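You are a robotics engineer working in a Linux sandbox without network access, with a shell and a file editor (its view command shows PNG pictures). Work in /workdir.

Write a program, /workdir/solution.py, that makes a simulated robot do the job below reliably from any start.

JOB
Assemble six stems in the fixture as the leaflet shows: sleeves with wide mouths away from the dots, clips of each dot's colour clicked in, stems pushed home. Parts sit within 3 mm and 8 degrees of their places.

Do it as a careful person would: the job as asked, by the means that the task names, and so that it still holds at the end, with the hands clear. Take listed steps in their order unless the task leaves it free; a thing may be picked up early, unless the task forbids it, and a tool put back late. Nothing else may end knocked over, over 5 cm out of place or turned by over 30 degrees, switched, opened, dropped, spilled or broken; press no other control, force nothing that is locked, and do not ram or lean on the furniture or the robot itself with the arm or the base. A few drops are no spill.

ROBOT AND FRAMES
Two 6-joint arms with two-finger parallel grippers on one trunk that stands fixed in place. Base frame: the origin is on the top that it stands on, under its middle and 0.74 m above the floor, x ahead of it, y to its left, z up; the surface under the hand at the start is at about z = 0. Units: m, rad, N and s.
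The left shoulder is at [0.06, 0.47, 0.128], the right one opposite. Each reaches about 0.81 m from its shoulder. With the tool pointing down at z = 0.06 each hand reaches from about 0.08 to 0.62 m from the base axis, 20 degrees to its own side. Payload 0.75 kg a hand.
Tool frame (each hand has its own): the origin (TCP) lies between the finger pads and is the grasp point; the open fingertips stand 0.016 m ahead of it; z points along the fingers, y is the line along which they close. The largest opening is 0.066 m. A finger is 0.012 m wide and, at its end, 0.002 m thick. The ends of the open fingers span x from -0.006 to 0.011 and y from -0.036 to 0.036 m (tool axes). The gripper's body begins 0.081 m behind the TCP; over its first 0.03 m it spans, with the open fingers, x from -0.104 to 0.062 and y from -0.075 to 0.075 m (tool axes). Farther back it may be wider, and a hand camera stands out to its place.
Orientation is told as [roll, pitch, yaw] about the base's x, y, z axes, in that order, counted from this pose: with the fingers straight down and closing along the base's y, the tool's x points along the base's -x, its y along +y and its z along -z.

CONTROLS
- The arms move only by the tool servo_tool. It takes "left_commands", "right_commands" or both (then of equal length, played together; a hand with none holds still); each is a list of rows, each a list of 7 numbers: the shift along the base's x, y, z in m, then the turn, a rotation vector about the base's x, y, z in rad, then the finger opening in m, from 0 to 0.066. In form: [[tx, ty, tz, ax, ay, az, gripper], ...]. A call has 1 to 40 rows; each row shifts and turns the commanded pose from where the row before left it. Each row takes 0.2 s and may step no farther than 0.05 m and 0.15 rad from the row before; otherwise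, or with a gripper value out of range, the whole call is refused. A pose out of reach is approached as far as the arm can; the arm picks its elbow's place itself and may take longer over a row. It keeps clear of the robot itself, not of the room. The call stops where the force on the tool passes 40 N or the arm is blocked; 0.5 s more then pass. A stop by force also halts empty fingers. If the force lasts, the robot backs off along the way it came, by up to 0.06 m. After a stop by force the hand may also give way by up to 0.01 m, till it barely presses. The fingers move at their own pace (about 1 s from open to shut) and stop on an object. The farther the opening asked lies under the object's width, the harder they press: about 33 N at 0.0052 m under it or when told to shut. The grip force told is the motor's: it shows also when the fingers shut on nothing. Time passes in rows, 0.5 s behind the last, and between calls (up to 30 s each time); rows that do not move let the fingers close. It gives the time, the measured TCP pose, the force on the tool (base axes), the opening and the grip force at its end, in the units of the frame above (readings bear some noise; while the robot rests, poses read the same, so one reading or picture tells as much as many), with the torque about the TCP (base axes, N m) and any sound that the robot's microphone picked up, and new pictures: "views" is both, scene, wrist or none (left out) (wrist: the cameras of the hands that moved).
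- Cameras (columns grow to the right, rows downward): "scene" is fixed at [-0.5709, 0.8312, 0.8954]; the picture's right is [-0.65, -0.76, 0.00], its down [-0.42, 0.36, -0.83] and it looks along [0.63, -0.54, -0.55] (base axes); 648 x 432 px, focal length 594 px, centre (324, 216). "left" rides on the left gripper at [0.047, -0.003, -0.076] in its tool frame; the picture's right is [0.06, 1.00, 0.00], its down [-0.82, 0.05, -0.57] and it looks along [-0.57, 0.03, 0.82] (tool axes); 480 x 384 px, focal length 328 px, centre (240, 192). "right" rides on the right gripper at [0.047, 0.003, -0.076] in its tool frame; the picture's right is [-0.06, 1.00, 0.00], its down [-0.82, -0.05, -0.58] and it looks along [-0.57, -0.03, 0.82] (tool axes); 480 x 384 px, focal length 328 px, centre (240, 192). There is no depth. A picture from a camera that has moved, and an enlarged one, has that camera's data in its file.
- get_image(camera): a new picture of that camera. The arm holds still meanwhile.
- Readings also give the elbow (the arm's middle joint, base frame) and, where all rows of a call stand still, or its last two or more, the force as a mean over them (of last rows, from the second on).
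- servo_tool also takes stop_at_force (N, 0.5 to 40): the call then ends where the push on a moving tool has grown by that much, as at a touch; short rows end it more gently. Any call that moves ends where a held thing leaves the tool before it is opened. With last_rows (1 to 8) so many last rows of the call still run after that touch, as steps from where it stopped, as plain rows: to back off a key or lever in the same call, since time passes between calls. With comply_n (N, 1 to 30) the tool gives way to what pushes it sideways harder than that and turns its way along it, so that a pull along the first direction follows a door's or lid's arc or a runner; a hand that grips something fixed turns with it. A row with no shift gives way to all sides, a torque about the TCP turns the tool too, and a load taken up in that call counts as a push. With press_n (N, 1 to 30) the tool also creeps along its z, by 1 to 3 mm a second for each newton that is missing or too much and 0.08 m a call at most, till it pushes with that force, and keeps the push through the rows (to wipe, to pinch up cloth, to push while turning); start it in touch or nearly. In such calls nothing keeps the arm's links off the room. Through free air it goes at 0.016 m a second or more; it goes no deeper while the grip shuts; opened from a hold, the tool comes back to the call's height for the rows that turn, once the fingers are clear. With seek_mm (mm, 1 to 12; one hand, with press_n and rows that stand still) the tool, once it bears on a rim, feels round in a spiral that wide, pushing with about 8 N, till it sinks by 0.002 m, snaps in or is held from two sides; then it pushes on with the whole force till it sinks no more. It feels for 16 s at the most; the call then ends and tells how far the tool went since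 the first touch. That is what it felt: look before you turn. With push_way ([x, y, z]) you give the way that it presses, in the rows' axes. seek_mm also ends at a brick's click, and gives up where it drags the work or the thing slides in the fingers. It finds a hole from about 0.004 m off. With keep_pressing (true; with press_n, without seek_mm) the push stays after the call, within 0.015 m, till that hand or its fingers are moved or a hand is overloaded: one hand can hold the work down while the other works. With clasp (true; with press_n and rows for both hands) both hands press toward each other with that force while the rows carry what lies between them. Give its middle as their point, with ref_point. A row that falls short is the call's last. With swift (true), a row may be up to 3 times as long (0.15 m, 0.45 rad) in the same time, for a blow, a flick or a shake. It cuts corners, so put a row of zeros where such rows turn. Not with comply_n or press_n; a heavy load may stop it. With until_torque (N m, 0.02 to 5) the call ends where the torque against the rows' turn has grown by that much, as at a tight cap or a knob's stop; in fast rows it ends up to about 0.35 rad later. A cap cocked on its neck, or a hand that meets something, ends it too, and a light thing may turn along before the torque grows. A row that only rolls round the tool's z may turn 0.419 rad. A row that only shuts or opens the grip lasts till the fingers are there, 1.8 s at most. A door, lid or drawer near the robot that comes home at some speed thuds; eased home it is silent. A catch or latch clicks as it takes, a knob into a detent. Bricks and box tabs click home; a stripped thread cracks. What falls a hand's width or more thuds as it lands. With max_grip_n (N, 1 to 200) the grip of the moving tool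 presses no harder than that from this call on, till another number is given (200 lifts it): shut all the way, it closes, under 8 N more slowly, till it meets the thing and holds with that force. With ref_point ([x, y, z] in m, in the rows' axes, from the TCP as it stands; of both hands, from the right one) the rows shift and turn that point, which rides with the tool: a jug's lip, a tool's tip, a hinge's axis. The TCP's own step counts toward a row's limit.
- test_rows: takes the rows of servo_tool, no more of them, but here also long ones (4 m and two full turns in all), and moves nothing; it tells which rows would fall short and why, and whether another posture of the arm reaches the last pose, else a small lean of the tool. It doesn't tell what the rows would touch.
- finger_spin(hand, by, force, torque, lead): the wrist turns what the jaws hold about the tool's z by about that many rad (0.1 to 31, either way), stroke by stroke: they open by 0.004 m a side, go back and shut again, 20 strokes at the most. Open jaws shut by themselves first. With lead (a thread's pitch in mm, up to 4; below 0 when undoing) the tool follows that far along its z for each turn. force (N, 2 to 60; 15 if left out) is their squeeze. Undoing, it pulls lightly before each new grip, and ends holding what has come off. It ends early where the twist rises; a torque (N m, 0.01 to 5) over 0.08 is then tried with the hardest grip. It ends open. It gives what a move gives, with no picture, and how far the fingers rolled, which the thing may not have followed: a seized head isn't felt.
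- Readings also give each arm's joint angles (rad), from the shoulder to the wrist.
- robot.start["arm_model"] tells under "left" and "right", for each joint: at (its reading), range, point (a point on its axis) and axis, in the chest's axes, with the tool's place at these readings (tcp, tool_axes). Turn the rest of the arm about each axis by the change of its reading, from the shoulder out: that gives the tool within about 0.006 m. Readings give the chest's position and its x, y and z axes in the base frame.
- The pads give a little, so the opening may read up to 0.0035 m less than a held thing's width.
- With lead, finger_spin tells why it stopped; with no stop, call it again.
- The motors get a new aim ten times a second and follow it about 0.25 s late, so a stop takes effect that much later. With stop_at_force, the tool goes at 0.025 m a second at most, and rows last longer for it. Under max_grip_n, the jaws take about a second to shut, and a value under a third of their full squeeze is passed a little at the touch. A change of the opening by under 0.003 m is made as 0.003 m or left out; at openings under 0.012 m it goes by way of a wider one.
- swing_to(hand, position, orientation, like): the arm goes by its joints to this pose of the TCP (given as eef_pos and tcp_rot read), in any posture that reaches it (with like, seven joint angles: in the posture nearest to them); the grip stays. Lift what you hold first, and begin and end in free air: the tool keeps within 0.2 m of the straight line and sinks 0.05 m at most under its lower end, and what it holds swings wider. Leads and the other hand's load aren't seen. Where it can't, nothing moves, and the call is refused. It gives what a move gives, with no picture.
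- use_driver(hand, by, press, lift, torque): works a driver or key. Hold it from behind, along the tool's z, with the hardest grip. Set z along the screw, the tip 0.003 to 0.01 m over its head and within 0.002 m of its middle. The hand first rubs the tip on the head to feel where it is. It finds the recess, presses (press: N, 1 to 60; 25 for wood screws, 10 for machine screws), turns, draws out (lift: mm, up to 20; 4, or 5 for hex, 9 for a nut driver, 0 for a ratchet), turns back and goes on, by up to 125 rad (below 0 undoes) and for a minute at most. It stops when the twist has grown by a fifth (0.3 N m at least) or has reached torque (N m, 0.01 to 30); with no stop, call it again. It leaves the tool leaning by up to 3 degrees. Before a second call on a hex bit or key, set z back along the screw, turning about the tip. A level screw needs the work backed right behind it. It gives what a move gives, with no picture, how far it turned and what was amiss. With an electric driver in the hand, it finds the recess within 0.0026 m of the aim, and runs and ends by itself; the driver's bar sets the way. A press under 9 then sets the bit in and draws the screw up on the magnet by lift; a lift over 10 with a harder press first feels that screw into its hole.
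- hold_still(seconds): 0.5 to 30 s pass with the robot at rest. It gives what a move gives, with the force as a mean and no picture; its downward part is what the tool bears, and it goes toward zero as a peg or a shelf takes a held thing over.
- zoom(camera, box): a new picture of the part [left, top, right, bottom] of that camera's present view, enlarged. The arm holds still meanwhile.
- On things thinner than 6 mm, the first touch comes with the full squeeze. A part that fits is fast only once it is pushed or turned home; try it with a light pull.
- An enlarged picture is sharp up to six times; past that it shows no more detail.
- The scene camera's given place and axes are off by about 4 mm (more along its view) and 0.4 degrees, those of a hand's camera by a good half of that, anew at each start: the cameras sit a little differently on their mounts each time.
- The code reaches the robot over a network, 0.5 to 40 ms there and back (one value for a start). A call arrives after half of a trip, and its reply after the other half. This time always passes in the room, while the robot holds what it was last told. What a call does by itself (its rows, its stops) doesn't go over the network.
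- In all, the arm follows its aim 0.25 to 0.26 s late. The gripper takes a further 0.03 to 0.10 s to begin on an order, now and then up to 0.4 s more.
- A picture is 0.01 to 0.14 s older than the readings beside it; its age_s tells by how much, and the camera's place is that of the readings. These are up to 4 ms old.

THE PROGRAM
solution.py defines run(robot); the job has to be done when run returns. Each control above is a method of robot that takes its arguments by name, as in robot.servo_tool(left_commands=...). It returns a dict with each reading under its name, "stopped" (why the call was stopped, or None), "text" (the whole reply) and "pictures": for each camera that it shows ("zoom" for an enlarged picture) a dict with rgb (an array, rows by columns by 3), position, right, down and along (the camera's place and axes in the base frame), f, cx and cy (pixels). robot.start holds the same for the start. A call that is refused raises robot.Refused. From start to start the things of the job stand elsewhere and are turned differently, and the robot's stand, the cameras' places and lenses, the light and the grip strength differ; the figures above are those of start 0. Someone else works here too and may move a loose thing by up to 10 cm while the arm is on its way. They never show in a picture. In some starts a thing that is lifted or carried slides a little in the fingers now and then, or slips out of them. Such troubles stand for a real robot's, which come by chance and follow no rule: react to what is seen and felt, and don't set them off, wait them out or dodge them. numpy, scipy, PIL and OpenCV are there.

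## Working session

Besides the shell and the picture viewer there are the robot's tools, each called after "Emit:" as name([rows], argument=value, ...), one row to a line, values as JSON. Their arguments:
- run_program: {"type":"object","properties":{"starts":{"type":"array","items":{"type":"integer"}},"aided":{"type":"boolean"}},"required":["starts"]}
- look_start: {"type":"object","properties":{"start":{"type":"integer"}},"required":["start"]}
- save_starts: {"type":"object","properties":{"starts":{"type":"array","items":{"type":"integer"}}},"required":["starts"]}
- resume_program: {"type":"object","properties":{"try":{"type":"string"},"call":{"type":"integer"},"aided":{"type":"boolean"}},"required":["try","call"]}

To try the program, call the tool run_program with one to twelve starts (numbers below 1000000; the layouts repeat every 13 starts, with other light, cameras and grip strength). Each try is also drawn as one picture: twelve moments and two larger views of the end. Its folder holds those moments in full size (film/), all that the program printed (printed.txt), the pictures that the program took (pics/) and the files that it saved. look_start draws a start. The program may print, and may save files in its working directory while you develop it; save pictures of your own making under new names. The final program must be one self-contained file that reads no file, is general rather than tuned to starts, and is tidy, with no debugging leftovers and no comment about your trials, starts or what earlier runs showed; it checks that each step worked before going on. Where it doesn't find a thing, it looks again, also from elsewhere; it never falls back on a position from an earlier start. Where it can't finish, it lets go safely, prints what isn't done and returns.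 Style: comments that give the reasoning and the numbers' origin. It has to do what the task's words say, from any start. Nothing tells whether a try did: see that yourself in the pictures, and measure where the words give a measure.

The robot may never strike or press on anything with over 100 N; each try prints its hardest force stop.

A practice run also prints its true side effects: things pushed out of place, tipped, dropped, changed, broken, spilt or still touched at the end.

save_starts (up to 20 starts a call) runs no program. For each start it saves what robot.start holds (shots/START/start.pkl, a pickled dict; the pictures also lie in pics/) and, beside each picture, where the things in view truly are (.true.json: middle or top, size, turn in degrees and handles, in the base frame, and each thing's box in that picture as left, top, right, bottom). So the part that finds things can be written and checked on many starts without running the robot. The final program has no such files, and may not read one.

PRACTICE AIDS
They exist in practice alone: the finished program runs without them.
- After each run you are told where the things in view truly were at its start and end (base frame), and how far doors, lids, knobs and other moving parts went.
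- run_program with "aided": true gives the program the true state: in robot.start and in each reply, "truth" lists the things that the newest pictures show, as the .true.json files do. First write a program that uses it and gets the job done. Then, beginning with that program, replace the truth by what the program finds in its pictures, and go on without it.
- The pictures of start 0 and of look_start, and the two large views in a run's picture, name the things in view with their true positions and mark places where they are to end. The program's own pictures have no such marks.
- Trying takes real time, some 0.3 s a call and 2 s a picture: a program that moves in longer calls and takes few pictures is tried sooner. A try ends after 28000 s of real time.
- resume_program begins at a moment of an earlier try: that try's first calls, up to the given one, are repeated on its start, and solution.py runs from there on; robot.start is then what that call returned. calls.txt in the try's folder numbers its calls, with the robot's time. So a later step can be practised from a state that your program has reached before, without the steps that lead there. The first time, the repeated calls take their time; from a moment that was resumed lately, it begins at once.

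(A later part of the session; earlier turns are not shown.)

Emit:
run_program(starts=[402,412,413,414,415,416,417,418,419,420,421,428])

```text
start 402: the program ran to its end; ended at 1253 s after 847 calls; force stops 0; side effects: none; picture: runs/086_start402/film.png
truly, at the start (base frame, m): large grey sleeve middle [0.16, 0.09, 0.013], turned 22.0 degrees; thick orange stem middle [0.232, 0.296, 0.006], turned -92.0 degrees; large grey sleeve middle [0.21, -0.442, 0.013], turned -69.0 degrees; thick orange stem middle [0.286, 0.333, 0.006], turned -87.0 degrees; large grey sleeve middle [0.442, -0.167, 0.013], turned 39.0 degrees; thick orange stem middle [0.131, 0.272, 0.006], turned -109.0 degrees; large grey sleeve middle [0.382, -0.389, 0.013], turned 80.0 degrees; thick orange stem middle [0.342, 0.347, 0.006], turned -94.0 degrees; large grey sleeve middle [0.515, -0.35, 0.013], turned 2.0 degrees; thick orange stem middle [0.419, 0.236, 0.006], turned -90.0 degrees; large grey sleeve middle [0.479, -0.439, 0.013], turned -148.0 degrees; thick orange stem middle [0.55, 0.423, 0.006], turned -7.0 degrees; clip board middle [0.146, -0.231, 0.008], turned -73.0 degrees; cordless inspection lamp middle [0.101, 0.739, 0.238], turned -145.0 degrees
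truly, at the end (base frame, m): large grey sleeve middle [0.245, 0.001, 0.043], turned -90.0 degrees; thick orange stem middle [0.245, -0.031, 0.04], turned -90.0 degrees; thick orange stem middle [0.292, -0.031, 0.04], turned -90.0 degrees; large grey sleeve middle [0.342, 0.001, 0.043], turned -90.0 degrees; thick orange stem middle [0.485, -0.031, 0.04], turned -90.0 degrees; large grey sleeve middle [0.438, 0.001, 0.043], turned -90.0 degrees; thick orange stem middle [0.437, -0.031, 0.04], turned -90.0 degrees; large grey sleeve middle [0.39, 0.001, 0.043], turned -90.0 degrees; thick orange stem middle [0.341, -0.031, 0.04], turned -90.0 degrees; large grey sleeve middle [0.293, 0.001, 0.043], turned -90.0 degrees; thick orange stem middle [0.388, -0.032, 0.04], turned -90.0 degrees; red clip middle [0.245, -0.002, 0.055], turned -91.0 degrees; blue clip middle [0.293, -0.002, 0.055], turned -91.0 degrees; red clip middle [0.485, -0.002, 0.055], turned -92.0 degrees; clip board middle [0.144, -0.232, 0.008], turned -73.0 degrees; cordless inspection lamp middle [0.101, 0.739, 0.238], turned -145.0 degrees
All six stems are assembled.

start 412: the program ran to its end; ended at 1152 s after 777 calls; force stops 0; side effects: none; picture: runs/086_start412/film.png
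truly, at the start (base frame, m): large grey sleeve middle [0.327, -0.224, 0.013], turned -85.0 degrees; thick orange stem middle [0.268, 0.287, 0.006], turned -93.0 degrees; large grey sleeve middle [0.479, -0.308, 0.013], turned 93.0 degrees; thick orange stem middle [0.078, 0.176, 0.006], turned -110.0 degrees; large grey sleeve middle [0.433, -0.175, 0.013], turned 3.0 degrees; thick orange stem middle [0.338, 0.295, 0.006], turned -75.0 degrees; large grey sleeve middle [0.069, -0.139, 0.013], turned -172.0 degrees; thick orange stem middle [0.287, 0.117, 0.006], turned -169.0 degrees; large grey sleeve middle [0.581, -0.301, 0.013], turned -158.0 degrees; thick orange stem middle [0.457, 0.25, 0.006], turned -83.0 degrees; large grey sleeve middle [0.493, -0.45, 0.013], turned -60.0 degrees; thick orange stem middle [0.564, 0.396, 0.006], turned -67.0 degrees; red clip middle [0.255, -0.173, 0.02], turned -93.0 degrees; blue clip middle [0.251, -0.249, 0.02], turned -93.0 degrees; red clip middle [0.253, -0.211, 0.02], turned -93.0 degrees; clip board middle [0.25, -0.268, 0.008], turned -93.0 degrees
truly, at the end (base frame, m): large grey sleeve middle [0.486, 0.001, 0.043], turned -90.0 degrees; thick orange stem middle [0.293, -0.031, 0.04], turned -90.0 degrees; large grey sleeve middle [0.437, 0.001, 0.043], turned -90.0 degrees; thick orange stem middle [0.487, -0.031, 0.04], turned -90.0 degrees; large grey sleeve middle [0.39, 0.001, 0.043], turned -90.0 degrees; thick orange stem middle [0.437, -0.031, 0.04], turned -90.0 degrees; large grey sleeve middle [0.245, 0.001, 0.043], turned -90.0 degrees; thick orange stem middle [0.245, -0.031, 0.04], turned -90.0 degrees; large grey sleeve middle [0.294, 0.001, 0.043], turned -90.0 degrees; thick orange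 stem middle [0.389, -0.031, 0.04], turned -90.0 degrees; large grey sleeve middle [0.341, 0.001, 0.043], turned -90.0 degrees; thick orange stem middle [0.342, -0.031, 0.04], turned -90.0 degrees; red clip middle [0.486, -0.002, 0.055], turned -91.0 degrees; blue clip middle [0.39, -0.002, 0.055], turned -92.0 degrees; green clip middle [0.341, -0.002, 0.055], turned -92.0 degrees; blue clip middle [0.294, -0.002, 0.055], turned -90.0 degrees
All six stems are assembled.

start 413: the program ran to its end; ended at 1298 s after 873 calls; force stops 0; side effects: none; picture: runs/086_start413/film.png
truly, at the start (base frame, m): large grey sleeve middle [0.437, -0.165, 0.013], turned 161.0 degrees; thick orange stem middle [0.165, 0.208, 0.006], turned -171.0 degrees; large grey sleeve middle [0.443, -0.481, 0.013], turned 164.0 degrees; thick orange stem middle [0.18, 0.32, 0.006], turned -170.0 degrees; large grey sleeve middle [0.577, -0.33, 0.013], turned 145.0 degrees; thick orange stem middle [0.352, 0.216, 0.006], turned -88.0 degrees; large grey sleeve middle [0.332, -0.372, 0.013], turned -23.0 degrees; thick orange stem middle [0.61, 0.337, 0.006], turned -61.0 degrees; large grey sleeve middle [0.378, -0.253, 0.013], turned -3.0 degrees; thick orange stem middle [0.425, 0.277, 0.006], turned -79.0 degrees; large grey sleeve middle [0.259, -0.463, 0.013], turned -7.0 degrees; thick orange stem middle [0.491, 0.27, 0.006], turned -87.0 degrees; clip board middle [0.171, -0.3, 0.008], turned -80.0 degrees; cordless inspection lamp middle [0.101, 0.739, 0.238], turned -145.0 degrees
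truly, at the end (base frame, m): large grey sleeve middle [0.246, 0.001, 0.043], turned -90.0 degrees; thick orange stem middle [0.485, -0.032, 0.04], turned -90.0 degrees; large grey sleeve middle [0.293, 0.001, 0.043], turned -90.0 degrees; thick orange stem middle [0.246, -0.031, 0.04], turned -90.0 degrees; large grey sleeve middle [0.389, 0.001, 0.043], turned -90.0 degrees; thick orange stem middle [0.293, -0.031, 0.04], turned -90.0 degrees; thick orange stem middle [0.438, -0.032, 0.04], turned -90.0 degrees; large grey sleeve middle [0.438, 0.001, 0.043], turned -90.0 degrees; thick orange stem middle [0.389, -0.032, 0.04], turned -90.0 degrees; large grey sleeve middle [0.341, 0.001, 0.043], turned -90.0 degrees; thick orange stem middle [0.342, -0.031, 0.04], turned -90.0 degrees; red clip middle [0.485, -0.002, 0.055], turned -91.0 degrees; blue clip middle [0.293, -0.002, 0.055], turned -91.0 degrees; green clip middle [0.341, -0.002, 0.055], turned -93.0 degrees; red clip middle [0.246, -0.002, 0.055], turned -91.0 degrees; clip board middle [0.171, -0.3, 0.008], turned -80.0 degrees
Bay 1: the sleeve does not sit in its cradle.
Bay 1: the sleeve does not sit in its cradle.
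Bay 4: the fingers don't get down beside the blue clip.
All six stems are assembled.

start 414: the program ran to its end; ended at 1286 s after 860 calls; force stops 0; side effects: none; picture: runs/086_start414/film.png
truly, at the start (base frame, m): large grey sleeve middle [0.286, -0.317, 0.013], turned -89.0 degrees; thick orange stem middle [0.12, 0.106, 0.006], turned -109.0 degrees; large grey sleeve middle [0.424, -0.494, 0.013], turned 14.0 degrees; thick orange stem middle [0.139, 0.348, 0.006], turned -1.0 degrees; large grey sleeve middle [0.314, -0.17, 0.013], turned 106.0 degrees; thick orange stem middle [0.298, 0.337, 0.006], turned -89.0 degrees; large grey sleeve middle [0.412, -0.265, 0.013], turned -111.0 degrees; thick orange stem middle [0.376, 0.203, 0.006], turned -83.0 degrees; large grey sleeve middle [0.112, -0.124, 0.013], turned -170.0 degrees; thick orange stem middle [0.489, 0.347, 0.006], turned -96.0 degrees; large grey sleeve middle [0.538, -0.355, 0.013], turned -140.0 degrees; thick orange stem middle [0.439, 0.307, 0.006], turned -91.0 degrees; clip board middle [0.202, -0.318, 0.008], turned -89.0 degrees; cordless inspection lamp middle [0.05, 0.739, 0.238], turned -145.0 degrees
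truly, at the end (base frame, m): large grey sleeve middle [0.292, 0.001, 0.043], turned -90.0 degrees; thick orange stem middle [0.195, -0.031, 0.04], turned -90.0 degrees; large grey sleeve middle [0.244, 0.001, 0.043], turned -90.0 degrees; thick orange stem middle [0.435, -0.031, 0.04], turned -90.0 degrees; large grey sleeve middle [0.387, 0.001, 0.043], turned -90.0 degrees; thick orange stem middle [0.244, -0.031, 0.04], turned -90.0 degrees; large grey sleeve middle [0.435, 0.001, 0.043], turned -90.0 degrees; thick orange stem middle [0.291, -0.031, 0.04], turned -90.0 degrees; large grey sleeve middle [0.196, 0.001, 0.043], turned -90.0 degrees; thick orange stem middle [0.34, -0.031, 0.04], turned -90.0 degrees; large grey sleeve middle [0.34, 0.001, 0.043], turned -90.0 degrees; thick orange stem middle [0.388, -0.031, 0.04], turned -90.0 degrees; red clip middle [0.435, -0.002, 0.055], turned -92.0 degrees; blue clip middle [0.34, -0.002, 0.055], turned -91.0 degrees; green clip middle [0.387, -0.002, 0.055], turned -92.0 degrees; blue clip middle [0.244, -0.002, 0.055], turned -90.0 degrees
Bay 4: the stem is stuck.
All six stems are assembled.

start 415: the program ran to its end; ended at 1426 s after 934 calls; force stops 0; side effects: none; picture: runs/086_start415/film.png
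truly, at the start (base frame, m): large grey sleeve middle [0.16, 0.09, 0.013], turned 22.0 degrees; thick orange stem middle [0.232, 0.296, 0.006], turned -92.0 degrees; large grey sleeve middle [0.21, -0.442, 0.013], turned -69.0 degrees; thick orange stem middle [0.286, 0.333, 0.006], turned -87.0 degrees; large grey sleeve middle [0.442, -0.167, 0.013], turned 39.0 degrees; thick orange stem middle [0.131, 0.272, 0.006], turned -109.0 degrees; large grey sleeve middle [0.382, -0.389, 0.013], turned 80.0 degrees; thick orange stem middle [0.342, 0.347, 0.006], turned -94.0 degrees; large grey sleeve middle [0.515, -0.35, 0.013], turned 2.0 degrees; thick orange stem middle [0.419, 0.236, 0.006], turned -90.0 degrees; large grey sleeve middle [0.479, -0.439, 0.013], turned -148.0 degrees; thick orange stem middle [0.55, 0.423, 0.006], turned -7.0 degrees; cordless inspection lamp middle [0.101, 0.739, 0.238], turned -145.0 degrees; clip board middle [0.146, -0.231, 0.008], turned -73.0 degrees
truly, at the end (base frame, m): large grey sleeve middle [0.244, 0.001, 0.043], turned -90.0 degrees; thick orange stem middle [0.245, -0.031, 0.04], turned -90.0 degrees; large grey sleeve middle [0.485, 0.001, 0.043], turned -90.0 degrees; thick orange stem middle [0.293, -0.031, 0.04], turned -90.0 degrees; large grey sleeve middle [0.294, 0.001, 0.043], turned -90.0 degrees; thick orange stem middle [0.484, -0.031, 0.04], turned -90.0 degrees; large grey sleeve middle [0.438, 0.001, 0.043], turned -90.0 degrees; thick orange stem middle [0.39, -0.032, 0.04], turned -90.0 degrees; large grey sleeve middle [0.342, 0.001, 0.043], turned -90.0 degrees; thick orange stem middle [0.437, -0.031, 0.04], turned -90.0 degrees; large grey sleeve middle [0.39, 0.001, 0.043], turned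 -90.0 degrees; thick orange stem middle [0.342, -0.031, 0.04], turned -90.0 degrees; red clip middle [0.244, -0.002, 0.055], turned -91.0 degrees; blue clip middle [0.294, -0.002, 0.055], turned -88.0 degrees; green clip middle [0.342, -0.002, 0.055], turned -91.0 degrees; red clip middle [0.485, -0.002, 0.055], turned -92.0 degrees
Bay 5: the sleeve does not sit in its cradle.
Bay 5: the fingers don't get down beside the sleeve.
Bay 5: the left arm can't reach.
Bay 5: the left arm finds no free way.
All six stems are assembled.

start 416: the program ran to its end; ended at 1195 s after 802 calls; force stops 0; side effects: none; picture: runs/086_start416/film.png
truly, at the start (base frame, m): large grey sleeve middle [0.15, -0.043, 0.013], turned -97.0 degrees; thick orange stem middle [0.12, 0.244, 0.006], turned -117.0 degrees; large grey sleeve middle [0.324, -0.347, 0.013], turned 94.0 degrees; thick orange stem middle [0.29, 0.396, 0.006], turned -93.0 degrees; large grey sleeve middle [0.423, -0.181, 0.013], turned 158.0 degrees; thick orange stem middle [0.339, 0.298, 0.006], turned -86.0 degrees; large grey sleeve middle [0.091, -0.27, 0.013], turned 151.0 degrees; thick orange stem middle [0.387, 0.274, 0.006], turned -94.0 degrees; large grey sleeve middle [0.515, -0.309, 0.013], turned -99.0 degrees; thick orange stem middle [0.432, 0.308, 0.006], turned -90.0 degrees; large grey sleeve middle [0.434, -0.407, 0.013], turned -80.0 degrees; thick orange stem middle [0.557, 0.338, 0.006], turned 38.0 degrees; clip board middle [0.25, -0.259, 0.008], turned -93.0 degrees; cordless inspection lamp middle [0.1, 0.739, 0.238], turned -145.0 degrees; cordless inspection lamp switch middle [0.103, 0.654, 0.032], slid to -0.0 (shut 0.0, open 0.002)
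truly, at the end (base frame, m): large grey sleeve middle [0.245, 0.001, 0.043], turned -90.0 degrees; thick orange stem middle [0.485, -0.031, 0.04], turned -90.0 degrees; large grey sleeve middle [0.438, 0.001, 0.043], turned -90.0 degrees; thick orange stem middle [0.438, -0.031, 0.04], turned -90.0 degrees; large grey sleeve middle [0.389, 0.001, 0.043], turned -90.0 degrees; thick orange stem middle [0.389, -0.031, 0.04], turned -90.0 degrees; large grey sleeve middle [0.485, 0.001, 0.043], turned -90.0 degrees; thick orange stem middle [0.341, -0.031, 0.04], turned -90.0 degrees; large grey sleeve middle [0.293, 0.001, 0.043], turned -90.0 degrees; thick orange stem middle [0.293, -0.031, 0.04], turned -90.0 degrees; large grey sleeve middle [0.342, 0.001, 0.043], turned -90.0 degrees; thick orange stem middle [0.245, -0.031, 0.04], turned -90.0 degrees; red clip middle [0.245, -0.002, 0.055], turned -90.0 degrees; blue clip middle [0.293, -0.002, 0.055], turned -89.0 degrees; red clip middle [0.485, -0.002, 0.055], turned -91.0 degrees; clip board middle [0.25, -0.259, 0.008], turned -93.0 degrees
truly, parts that move: cordless inspection lamp switch slides from 0 (shut) to 2 (open) mm: -0 at the start, -0 to -0 on the way, -0 at the end
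Bay 2: the sleeve does not sit in its cradle.
All six stems are assembled.

start 417: the program ran to its end; ended at 1282 s after 852 calls; force stops 0; side effects: none; picture: runs/086_start417/film.png
truly, at the start (base frame, m): large grey sleeve middle [0.074, -0.227, 0.013], turned -80.0 degrees; thick orange stem middle [0.154, 0.187, 0.006], turned 85.0 degrees; large grey sleeve middle [0.488, -0.247, 0.013], turned 178.0 degrees; thick orange stem middle [0.256, 0.203, 0.006], turned -73.0 degrees; large grey sleeve middle [0.308, -0.311, 0.013], turned 91.0 degrees; thick orange stem middle [0.324, 0.309, 0.006], turned -88.0 degrees; large grey sleeve middle [0.451, -0.364, 0.013], turned -81.0 degrees; thick orange stem middle [0.372, 0.349, 0.006], turned -86.0 degrees; large grey sleeve middle [0.455, -0.14, 0.013], turned -10.0 degrees; thick orange stem middle [0.42, 0.225, 0.006], turned -92.0 degrees; large grey sleeve middle [0.246, -0.498, 0.013], turned -120.0 degrees; thick orange stem middle [0.598, 0.341, 0.006], turned -114.0 degrees; red clip middle [0.242, -0.184, 0.02], turned -92.0 degrees; blue clip middle [0.239, -0.26, 0.02], turned -92.0 degrees; green clip middle [0.236, -0.336, 0.02], turned -92.0 degrees; blue clip middle [0.237, -0.298, 0.02], turned -92.0 degrees
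truly, at the end (base frame, m): large grey sleeve middle [0.485, 0.001, 0.043], turned -91.0 degrees; thick orange stem middle [0.244, -0.031, 0.04], turned -90.0 degrees; large grey sleeve middle [0.342, 0.001, 0.043], turned -90.0 degrees; thick orange stem middle [0.293, -0.031, 0.04], turned -90.0 degrees; large grey sleeve middle [0.438, 0.001, 0.043], turned -90.0 degrees; thick orange stem middle [0.438, -0.032, 0.04], turned -90.0 degrees; large grey sleeve middle [0.389, 0.001, 0.043], turned -90.0 degrees; thick orange stem middle [0.39, -0.031, 0.04], turned -90.0 degrees; large grey sleeve middle [0.245, 0.001, 0.043], turned -90.0 degrees; thick orange stem middle [0.342, -0.031, 0.04], turned -90.0 degrees; large grey sleeve middle [0.293, 0.001, 0.043], turned -90.0 degrees; thick orange stem middle [0.485, -0.031, 0.04], turned -91.0 degrees; red clip middle [0.485, -0.002, 0.055], turned -93.0 degrees; blue clip middle [0.389, -0.002, 0.055], turned -91.0 degrees; green clip middle [0.342, -0.002, 0.055], turned -90.0 degrees; blue clip middle [0.293, -0.002, 0.055], turned -89.0 degrees
Bay 2: the stem is stuck.
All six stems are assembled.

start 418: the program ran to its end; ended at 1336 s after 882 calls; force stops 0; side effects: none; picture: runs/086_start418/film.png
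truly, at the start (base frame, m): large grey sleeve middle [0.073, -0.159, 0.013], turned 55.0 degrees; thick orange stem middle [0.043, 0.183, 0.006], turned -173.0 degrees; large grey sleeve middle [0.438, -0.38, 0.013], turned 99.0 degrees; thick orange stem middle [0.23, 0.299, 0.006], turned -88.0 degrees; large grey sleeve middle [0.362, -0.236, 0.013], turned 166.0 degrees; thick orange stem middle [0.272, 0.311, 0.006], turned -92.0 degrees; large grey sleeve middle [0.269, -0.23, 0.013], turned -86.0 degrees; thick orange stem middle [0.335, 0.272, 0.006], turned -91.0 degrees; large grey sleeve middle [0.3, -0.131, 0.013], turned 11.0 degrees; thick orange stem middle [0.174, 0.379, 0.006], turned -92.0 degrees; large grey sleeve middle [0.307, -0.378, 0.013], turned 96.0 degrees; thick orange stem middle [0.518, 0.357, 0.006], turned 52.0 degrees; red clip middle [0.208, -0.199, 0.02], turned -91.0 degrees; blue clip middle [0.207, -0.275, 0.02], turned -91.0 degrees; green clip middle [0.206, -0.351, 0.02], turned -91.0 degrees; blue clip middle [0.206, -0.313, 0.02], turned -91.0 degrees
truly, at the end (base frame, m): large grey sleeve middle [0.243, 0.002, 0.043], turned -90.0 degrees; thick orange stem middle [0.194, -0.031, 0.04], turned -90.0 degrees; large grey sleeve middle [0.34, 0.001, 0.043], turned -90.0 degrees; thick orange stem middle [0.435, -0.031, 0.04], turned -90.0 degrees; large grey sleeve middle [0.435, 0.001, 0.043], turned -90.0 degrees; thick orange stem middle [0.242, -0.031, 0.04], turned -90.0 degrees; large grey sleeve middle [0.387, 0.001, 0.043], turned -90.0 degrees; thick orange stem middle [0.34, -0.031, 0.04], turned -90.0 degrees; large grey sleeve middle [0.194, 0.001, 0.043], turned -90.0 degrees; thick orange stem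 middle [0.386, -0.031, 0.04], turned -90.0 degrees; large grey sleeve middle [0.291, 0.001, 0.043], turned -90.0 degrees; thick orange stem middle [0.291, -0.031, 0.04], turned -90.0 degrees; red clip middle [0.194, -0.002, 0.055], turned -90.0 degrees; blue clip middle [0.34, -0.002, 0.055], turned -91.0 degrees; green clip middle [0.387, -0.002, 0.055], turned -89.0 degrees; blue clip middle [0.243, -0.001, 0.055], turned -91.0 degrees
All six stems are assembled.

start 419: the program ran to its end; ended at 1469 s after 975 calls; force stops 0; side effects: none; picture: runs/086_start419/film.png
truly, at the start (base frame, m): large grey sleeve middle [0.507, -0.415, 0.013], turned -106.0 degrees; thick orange stem middle [0.267, 0.216, 0.006], turned -79.0 degrees; large grey sleeve middle [0.286, -0.46, 0.013], turned 99.0 degrees; thick orange stem middle [0.106, 0.294, 0.006], turned -112.0 degrees; large grey sleeve middle [0.368, -0.251, 0.013], turned -110.0 degrees; thick orange stem middle [0.325, 0.276, 0.006], turned -88.0 degrees; large grey sleeve middle [0.409, -0.4, 0.013], turned -53.0 degrees; thick orange stem middle [0.38, 0.224, 0.006], turned -85.0 degrees; large grey sleeve middle [0.638, -0.296, 0.013], turned -16.0 degrees; thick orange stem middle [0.447, 0.332, 0.006], turned -94.0 degrees; large grey sleeve middle [0.444, -0.264, 0.013], turned -91.0 degrees; thick orange stem middle [0.64, 0.338, 0.006], turned -54.0 degrees; clip board middle [0.147, -0.288, 0.008], turned -70.0 degrees
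truly, at the end (base frame, m): large grey sleeve middle [0.294, 0.001, 0.043], turned -90.0 degrees; thick orange stem middle [0.244, -0.031, 0.04], turned -90.0 degrees; large grey sleeve middle [0.245, 0.001, 0.043], turned -90.0 degrees; thick orange stem middle [0.486, -0.031, 0.04], turned -90.0 degrees; large grey sleeve middle [0.437, 0.001, 0.043], turned -90.0 degrees; thick orange stem middle [0.436, -0.031, 0.04], turned -90.0 degrees; large grey sleeve middle [0.341, 0.001, 0.043], turned -90.0 degrees; thick orange stem middle [0.389, -0.031, 0.04], turned -90.0 degrees; large grey sleeve middle [0.486, 0.001, 0.043], turned -90.0 degrees; thick orange stem middle [0.294, -0.031, 0.04], turned -90.0 degrees; large grey sleeve middle [0.389, 0.001, 0.043], turned -90.0 degrees; thick orange stem middle [0.342, -0.031, 0.04], turned -90.0 degrees; red clip middle [0.245, -0.002, 0.055], turned -90.0 degrees; blue clip middle [0.294, -0.002, 0.055], turned -90.0 degrees; green clip middle [0.341, -0.002, 0.055], turned -91.0 degrees; blue clip middle [0.389, -0.002, 0.055], turned -89.0 degrees
Bay 6: the red clip has slipped out.
All six stems are assembled.

start 420: the program ran to its end; ended at 1276 s after 842 calls; force stops 0; side effects: none; picture: runs/086_start420/film.png
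truly, at the start (base frame, m): large grey sleeve middle [0.272, -0.191, 0.013], turned -84.0 degrees; thick orange stem middle [0.206, 0.293, 0.006], turned -91.0 degrees; large grey sleeve middle [0.0, -0.272, 0.013], turned 98.0 degrees; thick orange stem middle [0.245, 0.304, 0.006], turned -90.0 degrees; large grey sleeve middle [0.494, -0.407, 0.013], turned 162.0 degrees; thick orange stem middle [0.097, 0.195, 0.006], turned 129.0 degrees; large grey sleeve middle [0.405, -0.497, 0.013], turned -14.0 degrees; thick orange stem middle [0.312, 0.252, 0.006], turned -93.0 degrees; large grey sleeve middle [0.389, -0.231, 0.013], turned -32.0 degrees; thick orange stem middle [0.374, 0.32, 0.006], turned -95.0 degrees; large grey sleeve middle [0.294, -0.335, 0.013], turned 179.0 degrees; thick orange stem middle [0.483, 0.374, 0.006], turned 114.0 degrees; cordless inspection lamp middle [0.051, 0.739, 0.238], turned -145.0 degrees; clip board middle [0.178, -0.273, 0.008], turned -93.0 degrees
truly, at the end (base frame, m): large grey sleeve middle [0.387, 0.001, 0.043], turned -90.0 degrees; thick orange stem middle [0.436, -0.031, 0.04], turned -90.0 degrees; large grey sleeve middle [0.435, 0.001, 0.043], turned -90.0 degrees; thick orange stem middle [0.195, -0.031, 0.04], turned -90.0 degrees; large grey sleeve middle [0.34, 0.001, 0.043], turned -90.0 degrees; thick orange stem middle [0.242, -0.031, 0.04], turned -90.0 degrees; large grey sleeve middle [0.243, 0.001, 0.043], turned -90.0 degrees; thick orange stem middle [0.386, -0.032, 0.04], turned -90.0 degrees; large grey sleeve middle [0.292, 0.001, 0.043], turned -90.0 degrees; thick orange stem middle [0.339, -0.031, 0.04], turned -90.0 degrees; large grey sleeve middle [0.195, 0.001, 0.043],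 turned -90.0 degrees; thick orange stem middle [0.291, -0.031, 0.04], turned -90.0 degrees; red clip middle [0.435, -0.002, 0.055], turned -91.0 degrees; blue clip middle [0.243, -0.002, 0.055], turned -89.0 degrees; red clip middle [0.195, -0.002, 0.055], turned -90.0 degrees; clip board middle [0.178, -0.273, 0.008], turned -93.0 degrees
All six stems are assembled.

start 421: the program ran to its end; ended at 1198 s after 831 calls; force stops 0; side effects: none; picture: runs/086_start421/film.png
truly, at the start (base frame, m): large grey sleeve middle [0.366, -0.23, 0.013], turned -104.0 degrees; thick orange stem middle [0.153, 0.221, 0.006], turned -61.0 degrees; large grey sleeve middle [0.311, -0.489, 0.013], turned 24.0 degrees; thick orange stem middle [0.271, 0.249, 0.006], turned -100.0 degrees; large grey sleeve middle [0.263, -0.361, 0.013], turned 73.0 degrees; thick orange stem middle [0.551, 0.349, 0.006], turned 43.0 degrees; large grey sleeve middle [0.333, -0.357, 0.013], turned -93.0 degrees; thick orange stem middle [0.335, 0.223, 0.006], turned -96.0 degrees; large grey sleeve middle [0.458, -0.407, 0.013], turned 95.0 degrees; thick orange stem middle [0.391, 0.304, 0.006], turned -87.0 degrees; large grey sleeve middle [0.497, -0.279, 0.013], turned 176.0 degrees; thick orange stem middle [0.43, 0.306, 0.006], turned -90.0 degrees; red clip middle [0.187, -0.164, 0.02], turned -100.0 degrees; blue clip middle [0.173, -0.239, 0.02], turned -100.0 degrees; green clip middle [0.16, -0.314, 0.02], turned -100.0 degrees; blue clip middle [0.167, -0.276, 0.02], turned -100.0 degrees
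truly, at the end (base frame, m): large grey sleeve middle [0.436, 0.001, 0.043], turned -90.0 degrees; thick orange stem middle [0.436, -0.032, 0.04], turned -90.0 degrees; large grey sleeve middle [0.291, 0.001, 0.043], turned -90.0 degrees; thick orange stem middle [0.194, -0.031, 0.04], turned -90.0 degrees; large grey sleeve middle [0.243, 0.001, 0.043], turned -90.0 degrees; thick orange stem middle [0.242, -0.031, 0.04], turned -90.0 degrees; large grey sleeve middle [0.34, 0.001, 0.043], turned -90.0 degrees; thick orange stem middle [0.34, -0.031, 0.04], turned -90.0 degrees; large grey sleeve middle [0.388, 0.001, 0.043], turned -90.0 degrees; thick orange stem middle [0.291, -0.031, 0.04], turned -90.0 degrees; large grey sleeve middle [0.195, 0.001, 0.043], turned -90.0 degrees; thick orange stem middle [0.387, -0.031, 0.04], turned -90.0 degrees; red clip middle [0.195, -0.002, 0.055], turned -91.0 degrees; blue clip middle [0.34, -0.002, 0.055], turned -90.0 degrees; green clip middle [0.388, -0.002, 0.055], turned -91.0 degrees; blue clip middle [0.243, -0.002, 0.055], turned -91.0 degrees
Bay 2: the sleeve does not sit in its cradle.
All six stems are assembled.

start 428: the program ran to its end; ended at 1204 s after 832 calls; force stops 0; side effects: none; picture: runs/086_start428/film.png
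truly, at the start (base frame, m): large grey sleeve middle [0.16, 0.09, 0.013], turned 22.0 degrees; thick orange stem middle [0.232, 0.296, 0.006], turned -92.0 degrees; large grey sleeve middle [0.21, -0.442, 0.013], turned -69.0 degrees; thick orange stem middle [0.286, 0.333, 0.006], turned -87.0 degrees; large grey sleeve middle [0.442, -0.167, 0.013], turned 39.0 degrees; thick orange stem middle [0.131, 0.272, 0.006], turned -109.0 degrees; large grey sleeve middle [0.382, -0.389, 0.013], turned 80.0 degrees; thick orange stem middle [0.342, 0.347, 0.006], turned -94.0 degrees; large grey sleeve middle [0.515, -0.35, 0.013], turned 2.0 degrees; thick orange stem middle [0.419, 0.236, 0.006], turned -90.0 degrees; large grey sleeve middle [0.479, -0.439, 0.013], turned -148.0 degrees; thick orange stem middle [0.55, 0.423, 0.006], turned -7.0 degrees; clip board middle [0.146, -0.231, 0.008], turned -73.0 degrees; leaflet middle [0.628, -0.051, 0.133], turned -94.0 degrees
truly, at the end (base frame, m): large grey sleeve middle [0.245, 0.001, 0.043], turned -90.0 degrees; thick orange stem middle [0.245, -0.031, 0.04], turned -90.0 degrees; large grey sleeve middle [0.485, 0.001, 0.043], turned -90.0 degrees; thick orange stem middle [0.293, -0.031, 0.04], turned -90.0 degrees; large grey sleeve middle [0.293, 0.001, 0.043], turned -90.0 degrees; thick orange stem middle [0.486, -0.032, 0.04], turned -90.0 degrees; large grey sleeve middle [0.438, 0.001, 0.043], turned -90.0 degrees; thick orange stem middle [0.389, -0.032, 0.04], turned -90.0 degrees; large grey sleeve middle [0.341, 0.001, 0.043], turned -90.0 degrees; thick orange stem middle [0.438, -0.031, 0.04], turned -90.0 degrees; large grey sleeve middle [0.39, 0.001, 0.043], turned -90.0 degrees;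 thick orange stem middle [0.341, -0.031, 0.04], turned -90.0 degrees; red clip middle [0.245, -0.002, 0.055], turned -91.0 degrees; blue clip middle [0.39, -0.002, 0.055], turned -92.0 degrees; blue clip middle [0.293, -0.002, 0.055], turned -92.0 degrees; green clip middle [0.341, -0.002, 0.055], turned -91.0 degrees
All six stems are assembled.
```

```bash
cd /workdir; for r in 076 080 083 084 085 086; do echo $r $(cat runs/${r}_start*/printed.txt | grep -c "does not sit") $(cat runs/${r}_start*/printed.txt | grep -c "has not clicked"); done; python3 tmp/lays.py 086 | cut -c1-200; for s in 413 415 416 421; do echo == $s; grep -v "   match" runs/086_start$s/log.txt | grep -B24 -m1 "does not sit" | cut -c1-170; done
```

```text
076 5 0
080 4 2
083 3 6
084 1 4
085 5 6
086 5 0
Counter({'ok1': 6})
off mean [-0.1  0.1  3.6] std [0.6 0.6 1.2]
0 220 0 0 nan nan
220 320 3 0 [-0.1  0.1  3.2] [0.7 0.7 1.2]
320 410 3 0 [0.  0.  3.9] [0.4 0.5 0.9]
410 460 0 0 nan nan
460 600 0 0 nan nan
== 413
[77 175s]   r 18 [-197.7  135.5  -17.8] g0  -> [248.8 -30.8 103.6] F [-2.9, -11.6, -1.6] w27.4 
[77 175s]   go (-117.5,-38.7,86.0|0.0,6.0,90.0) off [ 2.8 -2.1  1.6]
[78 175s]   held (1.3,-0.0,6.6|-0.0,0.0,180.0) -> (1.2,0.0,5.7|0.5,-0.3,-179.9)
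[78 175s]   located (0.0,0.0,0.0|0.0,0.0,0.0) score 0.82 hand (-115.5,-41.9,87.7|2.9,7.0,89.8)
[79 177s]   r 4 [ -5.8  31.2 -23.8] g0  -> [242.7  -0.8  77.6] F [-2.9, -10.2, -1.0] w27.4 
[79 177s]   go (-120.5,-11.7,64.0|0.4,5.7,89.9) off [ 0.1  0.  -2.3]
[80 178s]   r 2 [-0.2  3.5 -6.7] g0  -> [244.3   1.9  71.3] F [-2.9, -11.6, -1.0] w27.4 
[80 178s]   go (-120.5,-8.2,55.0|0.4,5.7,89.9) off [ 1.8 -0.8  0.4]
[81 180s]   r 5 [-2.   4.4 -7.5] g0  -> [241.7   6.4  64.8] F [-4.2, -11.4, -1.4] w27.3 
[81 180s]   go (-120.5,-4.7,48.0|0.4,5.7,89.9) off [-0.7  0.2  1. ]
[82 181s]   r 5 [ 0.2  4.2 -7. ] g0  -> [242.6  10.1  58.6] F [-2.7, -13.3, 0.6] w27.3 
[82 181s]   go (-120.5,0.8,42.0|0.4,5.7,89.9) off [ 0.3 -1.7  0.9]
[83 182s]   r 1 [-2.3  1.  -5.3] g0  -> [242.4  10.1  54.5] F [-0.5, -7.0, 2.7] w26.9 
[83 182s]   lean [-0.  2. -4.] (-120.5,-1.0,38.9|0.4,6.5,89.6)
[84 183s]   r 1 [-2.3  1.  -5.3] g0  -> [242.6  10.2  54.3] F [-0.5, -10.0, 6.9] w26.9 
[84 183s]   lean [-0.  2. -4.] (-120.3,-0.9,38.6|0.5,6.4,89.5)
[85 183s]   r 1 [ 7.3 -5.1 11.4] g0  -> [242.7  10.2  54.3] F [2.4, 8.1, 2.3] w26.8 
[86 184s]   r 1 [0. 0. 0.] g42 {'max_grip_n': 200} -> [242.8  10.4  54.3] F [1.1, 3.4, -0.8] w41.8 
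[87 186s]   r 5 [ 1.3  5.8 38.3] g42  -> [244.5  14.4  83.4] F [-1.0, -1.8, -3.7] w41.8 
[87 186s]   go (-119.8,2.7,68.4|0.5,6.4,89.5) off [ 1.5  0.8 -0.7]
[88 187s]   r 4 [  2.7 -19.7  18. ] g66  -> [246.4   1.1 105.3] F [4.4, 13.4, 0.7] w65.8 
[88 187s]   go (-117.3,-11.6,90.0|0.5,6.5,89.3) off [ 0.6  1.8 -0.5]
[89 187s]   located (0.0,0.0,0.0|0.0,0.0,0.0) score 0.85 hand (-117.3,-10.2,89.3|0.5,6.6,89.4)
[89 187s]   located (-120.8,0.1,42.9|-6.1,-0.5,-90.3) score 0.72 hand (-117.3,-10.2,89.3|0.5,6.6,89.4)
[89 187s] MISHAP the sleeve does not sit in its cradle
== 415
[258 458s]   r 4 [  6.2 -39.3  -4.1] g0  -> [441.9 -23.2  81.1] F [11.4, 11.6, 0.1] w27.2 
[258 458s]   go (71.6,-7.0,67.6|-1.7,23.7,-91.3) off [ 2.5 -2.3 -0.9]
[259 459s]   r 4 [ -6.5   7.7 -22.3] g0  -> [437.4 -16.4  75.5] F [1.1, 0.2, 3.1] w27.2 
[259 459s]   go (71.6,-3.5,58.6|-1.7,23.7,-91.3) off [-2.   1.1  2.6]
[260 460s]   r 5 [ 4.4  5.4 -3.9] g0  -> [438.9 -13.   66.3] F [-8.4, -9.1, -0.4] w27.2 
[260 460s]   go (71.6,-0.0,51.6|-1.7,23.7,-91.3) off [-0.6  1.   0.3]
[261 462s]   r 5 [ 0.7  4.2 -6.5] g0  -> [440.9 -10.2  60.4] F [-10.8, -11.0, 0.1] w27.0 
[261 462s]   go (71.6,5.5,45.6|-1.7,23.7,-91.3) off [ 1.5 -1.7  0.4]
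[262 463s]   r 2 [-4.5  1.4 -7.7] g0  -> [441.7 -10.   58.1] F [-6.4, -9.9, 4.0] w24.3 
[262 463s]   lean [-0.  2. -4.] (73.9,3.9,43.7|-1.7,23.5,-91.6)
[263 464s]   r 2 [-4.5  1.4 -7.7] g0  -> [441.7 -10.1  58.1] F [-7.2, -10.8, 7.9] w24.3 
[263 464s]   lean [-0.  2. -4.] (74.0,3.8,43.7|-1.6,23.4,-91.6)
[264 465s]   r 2 [-4.5  1.4 -7.7] g0  -> [441.6 -10.2  58.1] F [-2.8, -9.1, 14.7] w24.3 
[264 465s]   lean [-0.  2. -4.] (73.9,3.7,43.7|-1.6,23.4,-91.6)
[265 466s]   r 2 [-4.5  1.4 -7.7] g0  -> [441.7 -10.3  58.1] F [-3.6, -12.1, 17.7] w24.3 
[265 466s]   lean [-0.  2. -4.] (73.9,3.6,43.7|-1.7,23.4,-91.7)
[266 466s]   r 2 [20.4 -9.5 32.4] g0  -> [441.8  -9.9  58. ] F [2.2, 1.6, 0.4] w24.3 
[267 467s]   r 1 [0. 0. 0.] g42 {'max_grip_n': 200} -> [440.9 -10.4  58. ] F [0.4, 0.0, -0.7] w42.4 
[268 469s]   r 4 [  0.7 -14.7  31.8] g42  -> [441.  -21.6  82. ] F [9.0, 8.0, -1.6] w42.4 
[268 469s]   go (73.7,-8.4,71.1|-2.0,23.2,-91.8) off [-0.8  0.6 -3.7]
[269 470s]   r 4 [-3.7 12.4 27.9] g66  -> [440.6 -12.5 112.8] F [-4.4, -5.7, -3.3] w65.9 
[269 470s]   go (70.2,-0.5,90.0|-2.6,22.9,-91.7) off [2.5 2.3 8.5]
[270 470s]   located (0.0,0.0,0.0|0.0,0.0,0.0) score 0.83 hand (72.6,1.8,98.7|-2.0,23.3,-92.0)
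[270 470s]   located (74.0,0.4,43.8|25.2,-0.6,-90.7) score 0.68 hand (72.6,1.8,98.7|-2.0,23.3,-92.0)
[270 470s] MISHAP the sleeve does not sit in its cradle
== 416
[197 350s]   r 12 [-223.5  282.4  -19. ] g0  -> [297.3 -20.3  98.5] F [-4.8, -9.2, -1.9] w28.1 
[197 350s]   go (-67.4,-36.5,85.1|-0.0,6.0,90.0) off [-0.5  2.5 -0.9]
[198 350s]   held (1.7,0.0,7.7|-0.0,0.0,-180.0) -> (1.0,0.0,9.0|0.4,-0.7,179.7)
[198 350s]   located (0.0,0.0,0.0|0.0,0.0,0.0) score 0.85 hand (-67.9,-34.2,84.8|-0.8,6.9,90.5)
[199 352s]   r 4 [ -4.8  23.1 -24.9] g0  -> [295.8  -1.8  73.4] F [-4.2, -12.0, -0.8] w28.1 
[199 352s]   go (-72.5,-11.9,60.6|0.4,5.3,90.3) off [ 3.2 -3.2 -0.5]
[200 354s]   r 3 [-3.4  6.7 -8.6] g0  -> [291.4   5.2  64.1] F [-4.0, -10.8, -0.4] w28.1 
[200 354s]   go (-72.5,-8.4,51.6|0.4,5.3,90.3) off [-1.   0.2 -0.7]
[201 355s]   r 4 [ 0.9  3.2 -6.3] g0  -> [291.7   8.7  58.5] F [-4.4, -10.4, -0.5] w25.5 
[201 355s]   go (-72.5,-4.9,44.6|0.4,5.3,90.3) off [-0.7  0.3  0.7]
[202 356s]   r 5 [ 0.2  4.1 -6.7] g0  -> [293.3  11.5  52.5] F [-5.2, -14.9, 1.7] w25.5 
[202 356s]   go (-72.5,0.6,38.6|0.4,5.3,90.3) off [ 1.  -2.5  0.8]
[203 357s]   r 1 [-3.   1.4 -5.8] g0  -> [293.6  11.5  49.3] F [-2.6, -8.7, 2.8] w25.2 
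[203 357s]   lean [-0.  2. -4.] (-71.2,-1.9,36.3|0.6,5.9,90.4)
[204 358s]   r 1 [-3.   1.4 -5.8] g0  -> [293.7  11.6  47.3] F [-0.9, -8.1, 6.1] w24.9 
[204 358s]   lean [-0.  2. -4.] (-71.1,-1.8,34.3|0.6,6.0,90.4)
[205 359s]   r 1 [ 8.9 -5.9 12.2] g0  -> [293.7  11.5  47.3] F [1.2, 5.9, 2.8] w24.9 
[206 360s]   r 1 [0. 0. 0.] g42 {'max_grip_n': 200} -> [293.8  11.4  47.4] F [-0.3, 0.7, -0.6] w41.8 
[207 361s]   r 5 [ 1.1  5.  38. ] g42  -> [295.3  15.2  77.4] F [-0.7, -2.7, -2.7] w41.8 
[207 361s]   go (-70.6,1.1,64.3|0.8,5.9,90.7) off [1.2 0.6 0.1]
[208 362s]   r 4 [  5.1 -16.5  21.3] g66  -> [300.7   2.2 101. ] F [5.9, 13.2, -0.3] w65.8 
[208 362s]   go (-66.5,-10.0,90.0|0.8,5.8,90.9) off [ 2.1 -1.4 -2.1]
[209 362s]   located (0.0,0.0,0.0|0.0,0.0,0.0) score 0.87 hand (-64.8,-11.5,87.8|1.1,6.2,91.0)
[209 362s]   located (-73.4,0.0,43.8|-10.7,-0.7,-89.9) score 0.68 hand (-64.8,-11.5,87.8|1.1,6.2,91.0)
[209 362s] MISHAP the sleeve does not sit in its cradle
== 421
[185 327s]   r 31 [-27.6 388.6 -11.8] g0  -> [254.5  46.7  91.1] F [-3.8, -10.1, -0.3] w27.6 
[185 327s]   go (-67.1,42.6,88.0|0.0,-10.0,90.0) off [ 5.1 -0.6 -8.4]
[186 327s]   held (-1.2,0.0,4.8|0.0,-16.0,180.0) -> (-1.7,0.2,4.9|-0.5,-17.2,179.8)
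[186 327s]   located (0.0,0.0,0.0|0.0,0.0,0.0) score 0.81 hand (-61.7,42.1,79.8|1.2,-7.2,90.3)
[187 329s]   r 5 [ -8.3 -54.3  -5.7] g0  -> [242.4  -4.7  78.9] F [3.7, 9.9, -1.3] w27.6 
[187 329s]   go (-72.3,-7.4,65.0|-0.5,-11.2,90.3) off [-0.4 -0.2  1.7]
[188 330s]   r 4 [ -2.2   8.4 -17.6] g0  -> [243.   -0.9  69.5] F [-3.4, -8.1, -0.2] w27.6 
[188 330s]   go (-72.3,-3.9,56.0|-0.5,-11.2,90.3) off [0.4 0.2 1.4]
[189 332s]   r 5 [-0.4  3.5 -8.2] g0  -> [243.1   2.2  61.2] F [-1.8, -6.6, 0.7] w27.6 
[189 332s]   go (-72.3,-0.4,49.0|-0.5,-11.2,90.3) off [ 0.6 -0.2  0.1]
[190 333s]   r 4 [-0.7  5.8 -6.1] g0  -> [243.7   4.9  55.3] F [-3.9, -12.3, 1.1] w27.6 
[190 333s]   go (-72.3,5.1,43.0|-0.5,-11.2,90.3) off [ 1.2 -3.2  0.1]
[191 334s]   r 1 [-2.3 -0.2 -5.2] g0  -> [244.2   4.8  52.2] F [-2.8, -12.5, 4.1] w27.4 
[191 334s]   lean [-0.  2. -4.] (-70.6,1.7,39.9|-0.6,-10.2,89.9)
[192 335s]   r 1 [-2.3 -0.2 -5.2] g0  -> [244.3   4.8  52.2] F [-1.6, -11.2, 9.3] w27.4 
[192 335s]   lean [-0.  2. -4.] (-70.5,1.7,39.9|-0.6,-10.2,90.0)
[193 335s]   r 1 [ 6.4 -5.3 11.1] g0  -> [244.1   4.8  52.2] F [0.8, 1.8, 1.4] w27.4 
[194 336s]   r 1 [0. 0. 0.] g42 {'max_grip_n': 200} -> [244.2   4.8  52.2] F [1.3, 2.8, 0.9] w42.5 
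[195 338s]   r 4 [ 3.2 -3.  38.1] g42  -> [243.4   0.8  80.8] F [0.5, 0.8, -3.8] w42.5 
[195 338s]   go (-71.0,-3.7,69.5|-0.6,-10.2,89.9) off [-1.   1.  -0.9]
[196 339s]   r 4 [  2.6 -29.1  16.6] g66  -> [248.2 -23.9 104.1] F [2.7, 7.5, -0.6] w66.0 
[196 339s]   go (-67.7,-27.4,90.0|-0.7,-9.7,89.9) off [0.2 0.2 1.6]
[197 339s]   located (0.0,0.0,0.0|0.0,0.0,0.0) score 0.86 hand (-67.7,-27.4,91.7|-0.6,-9.6,89.8)
[197 339s]   located (-70.9,0.2,43.4|6.5,-0.9,-90.0) score 0.76 hand (-67.7,-27.4,91.7|-0.6,-9.6,89.8)
[197 339s] MISHAP the sleeve does not sit in its cradle/workdir/tmp/lays.py:36: RuntimeWarning: Mean of empty slice.
  print(lo,hi,len(B),sum(r[-1].startswith('MISS') for r in B),O.mean(0),O.std(0))
numpy/_core/_methods.py:144: RuntimeWarning: invalid value encountered in scalar divide
  ret = ret.dtype.type(ret / rcount)
numpy/_core/_methods.py:222: RuntimeWarning: Degrees of freedom <= 0 for slice
  ret = _var(a, axis=axis, dtype=dtype, out=out, ddof=ddof,
numpy/_core/_methods.py:180: RuntimeWarning: invalid value encountered in divide
  arrmean = um.true_divide(arrmean, div, out=arrmean,
numpy/_core/_methods.py:214: RuntimeWarning: invalid value encountered in scalar divide
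  ret = ret.dtype.type(ret / rcount)
```

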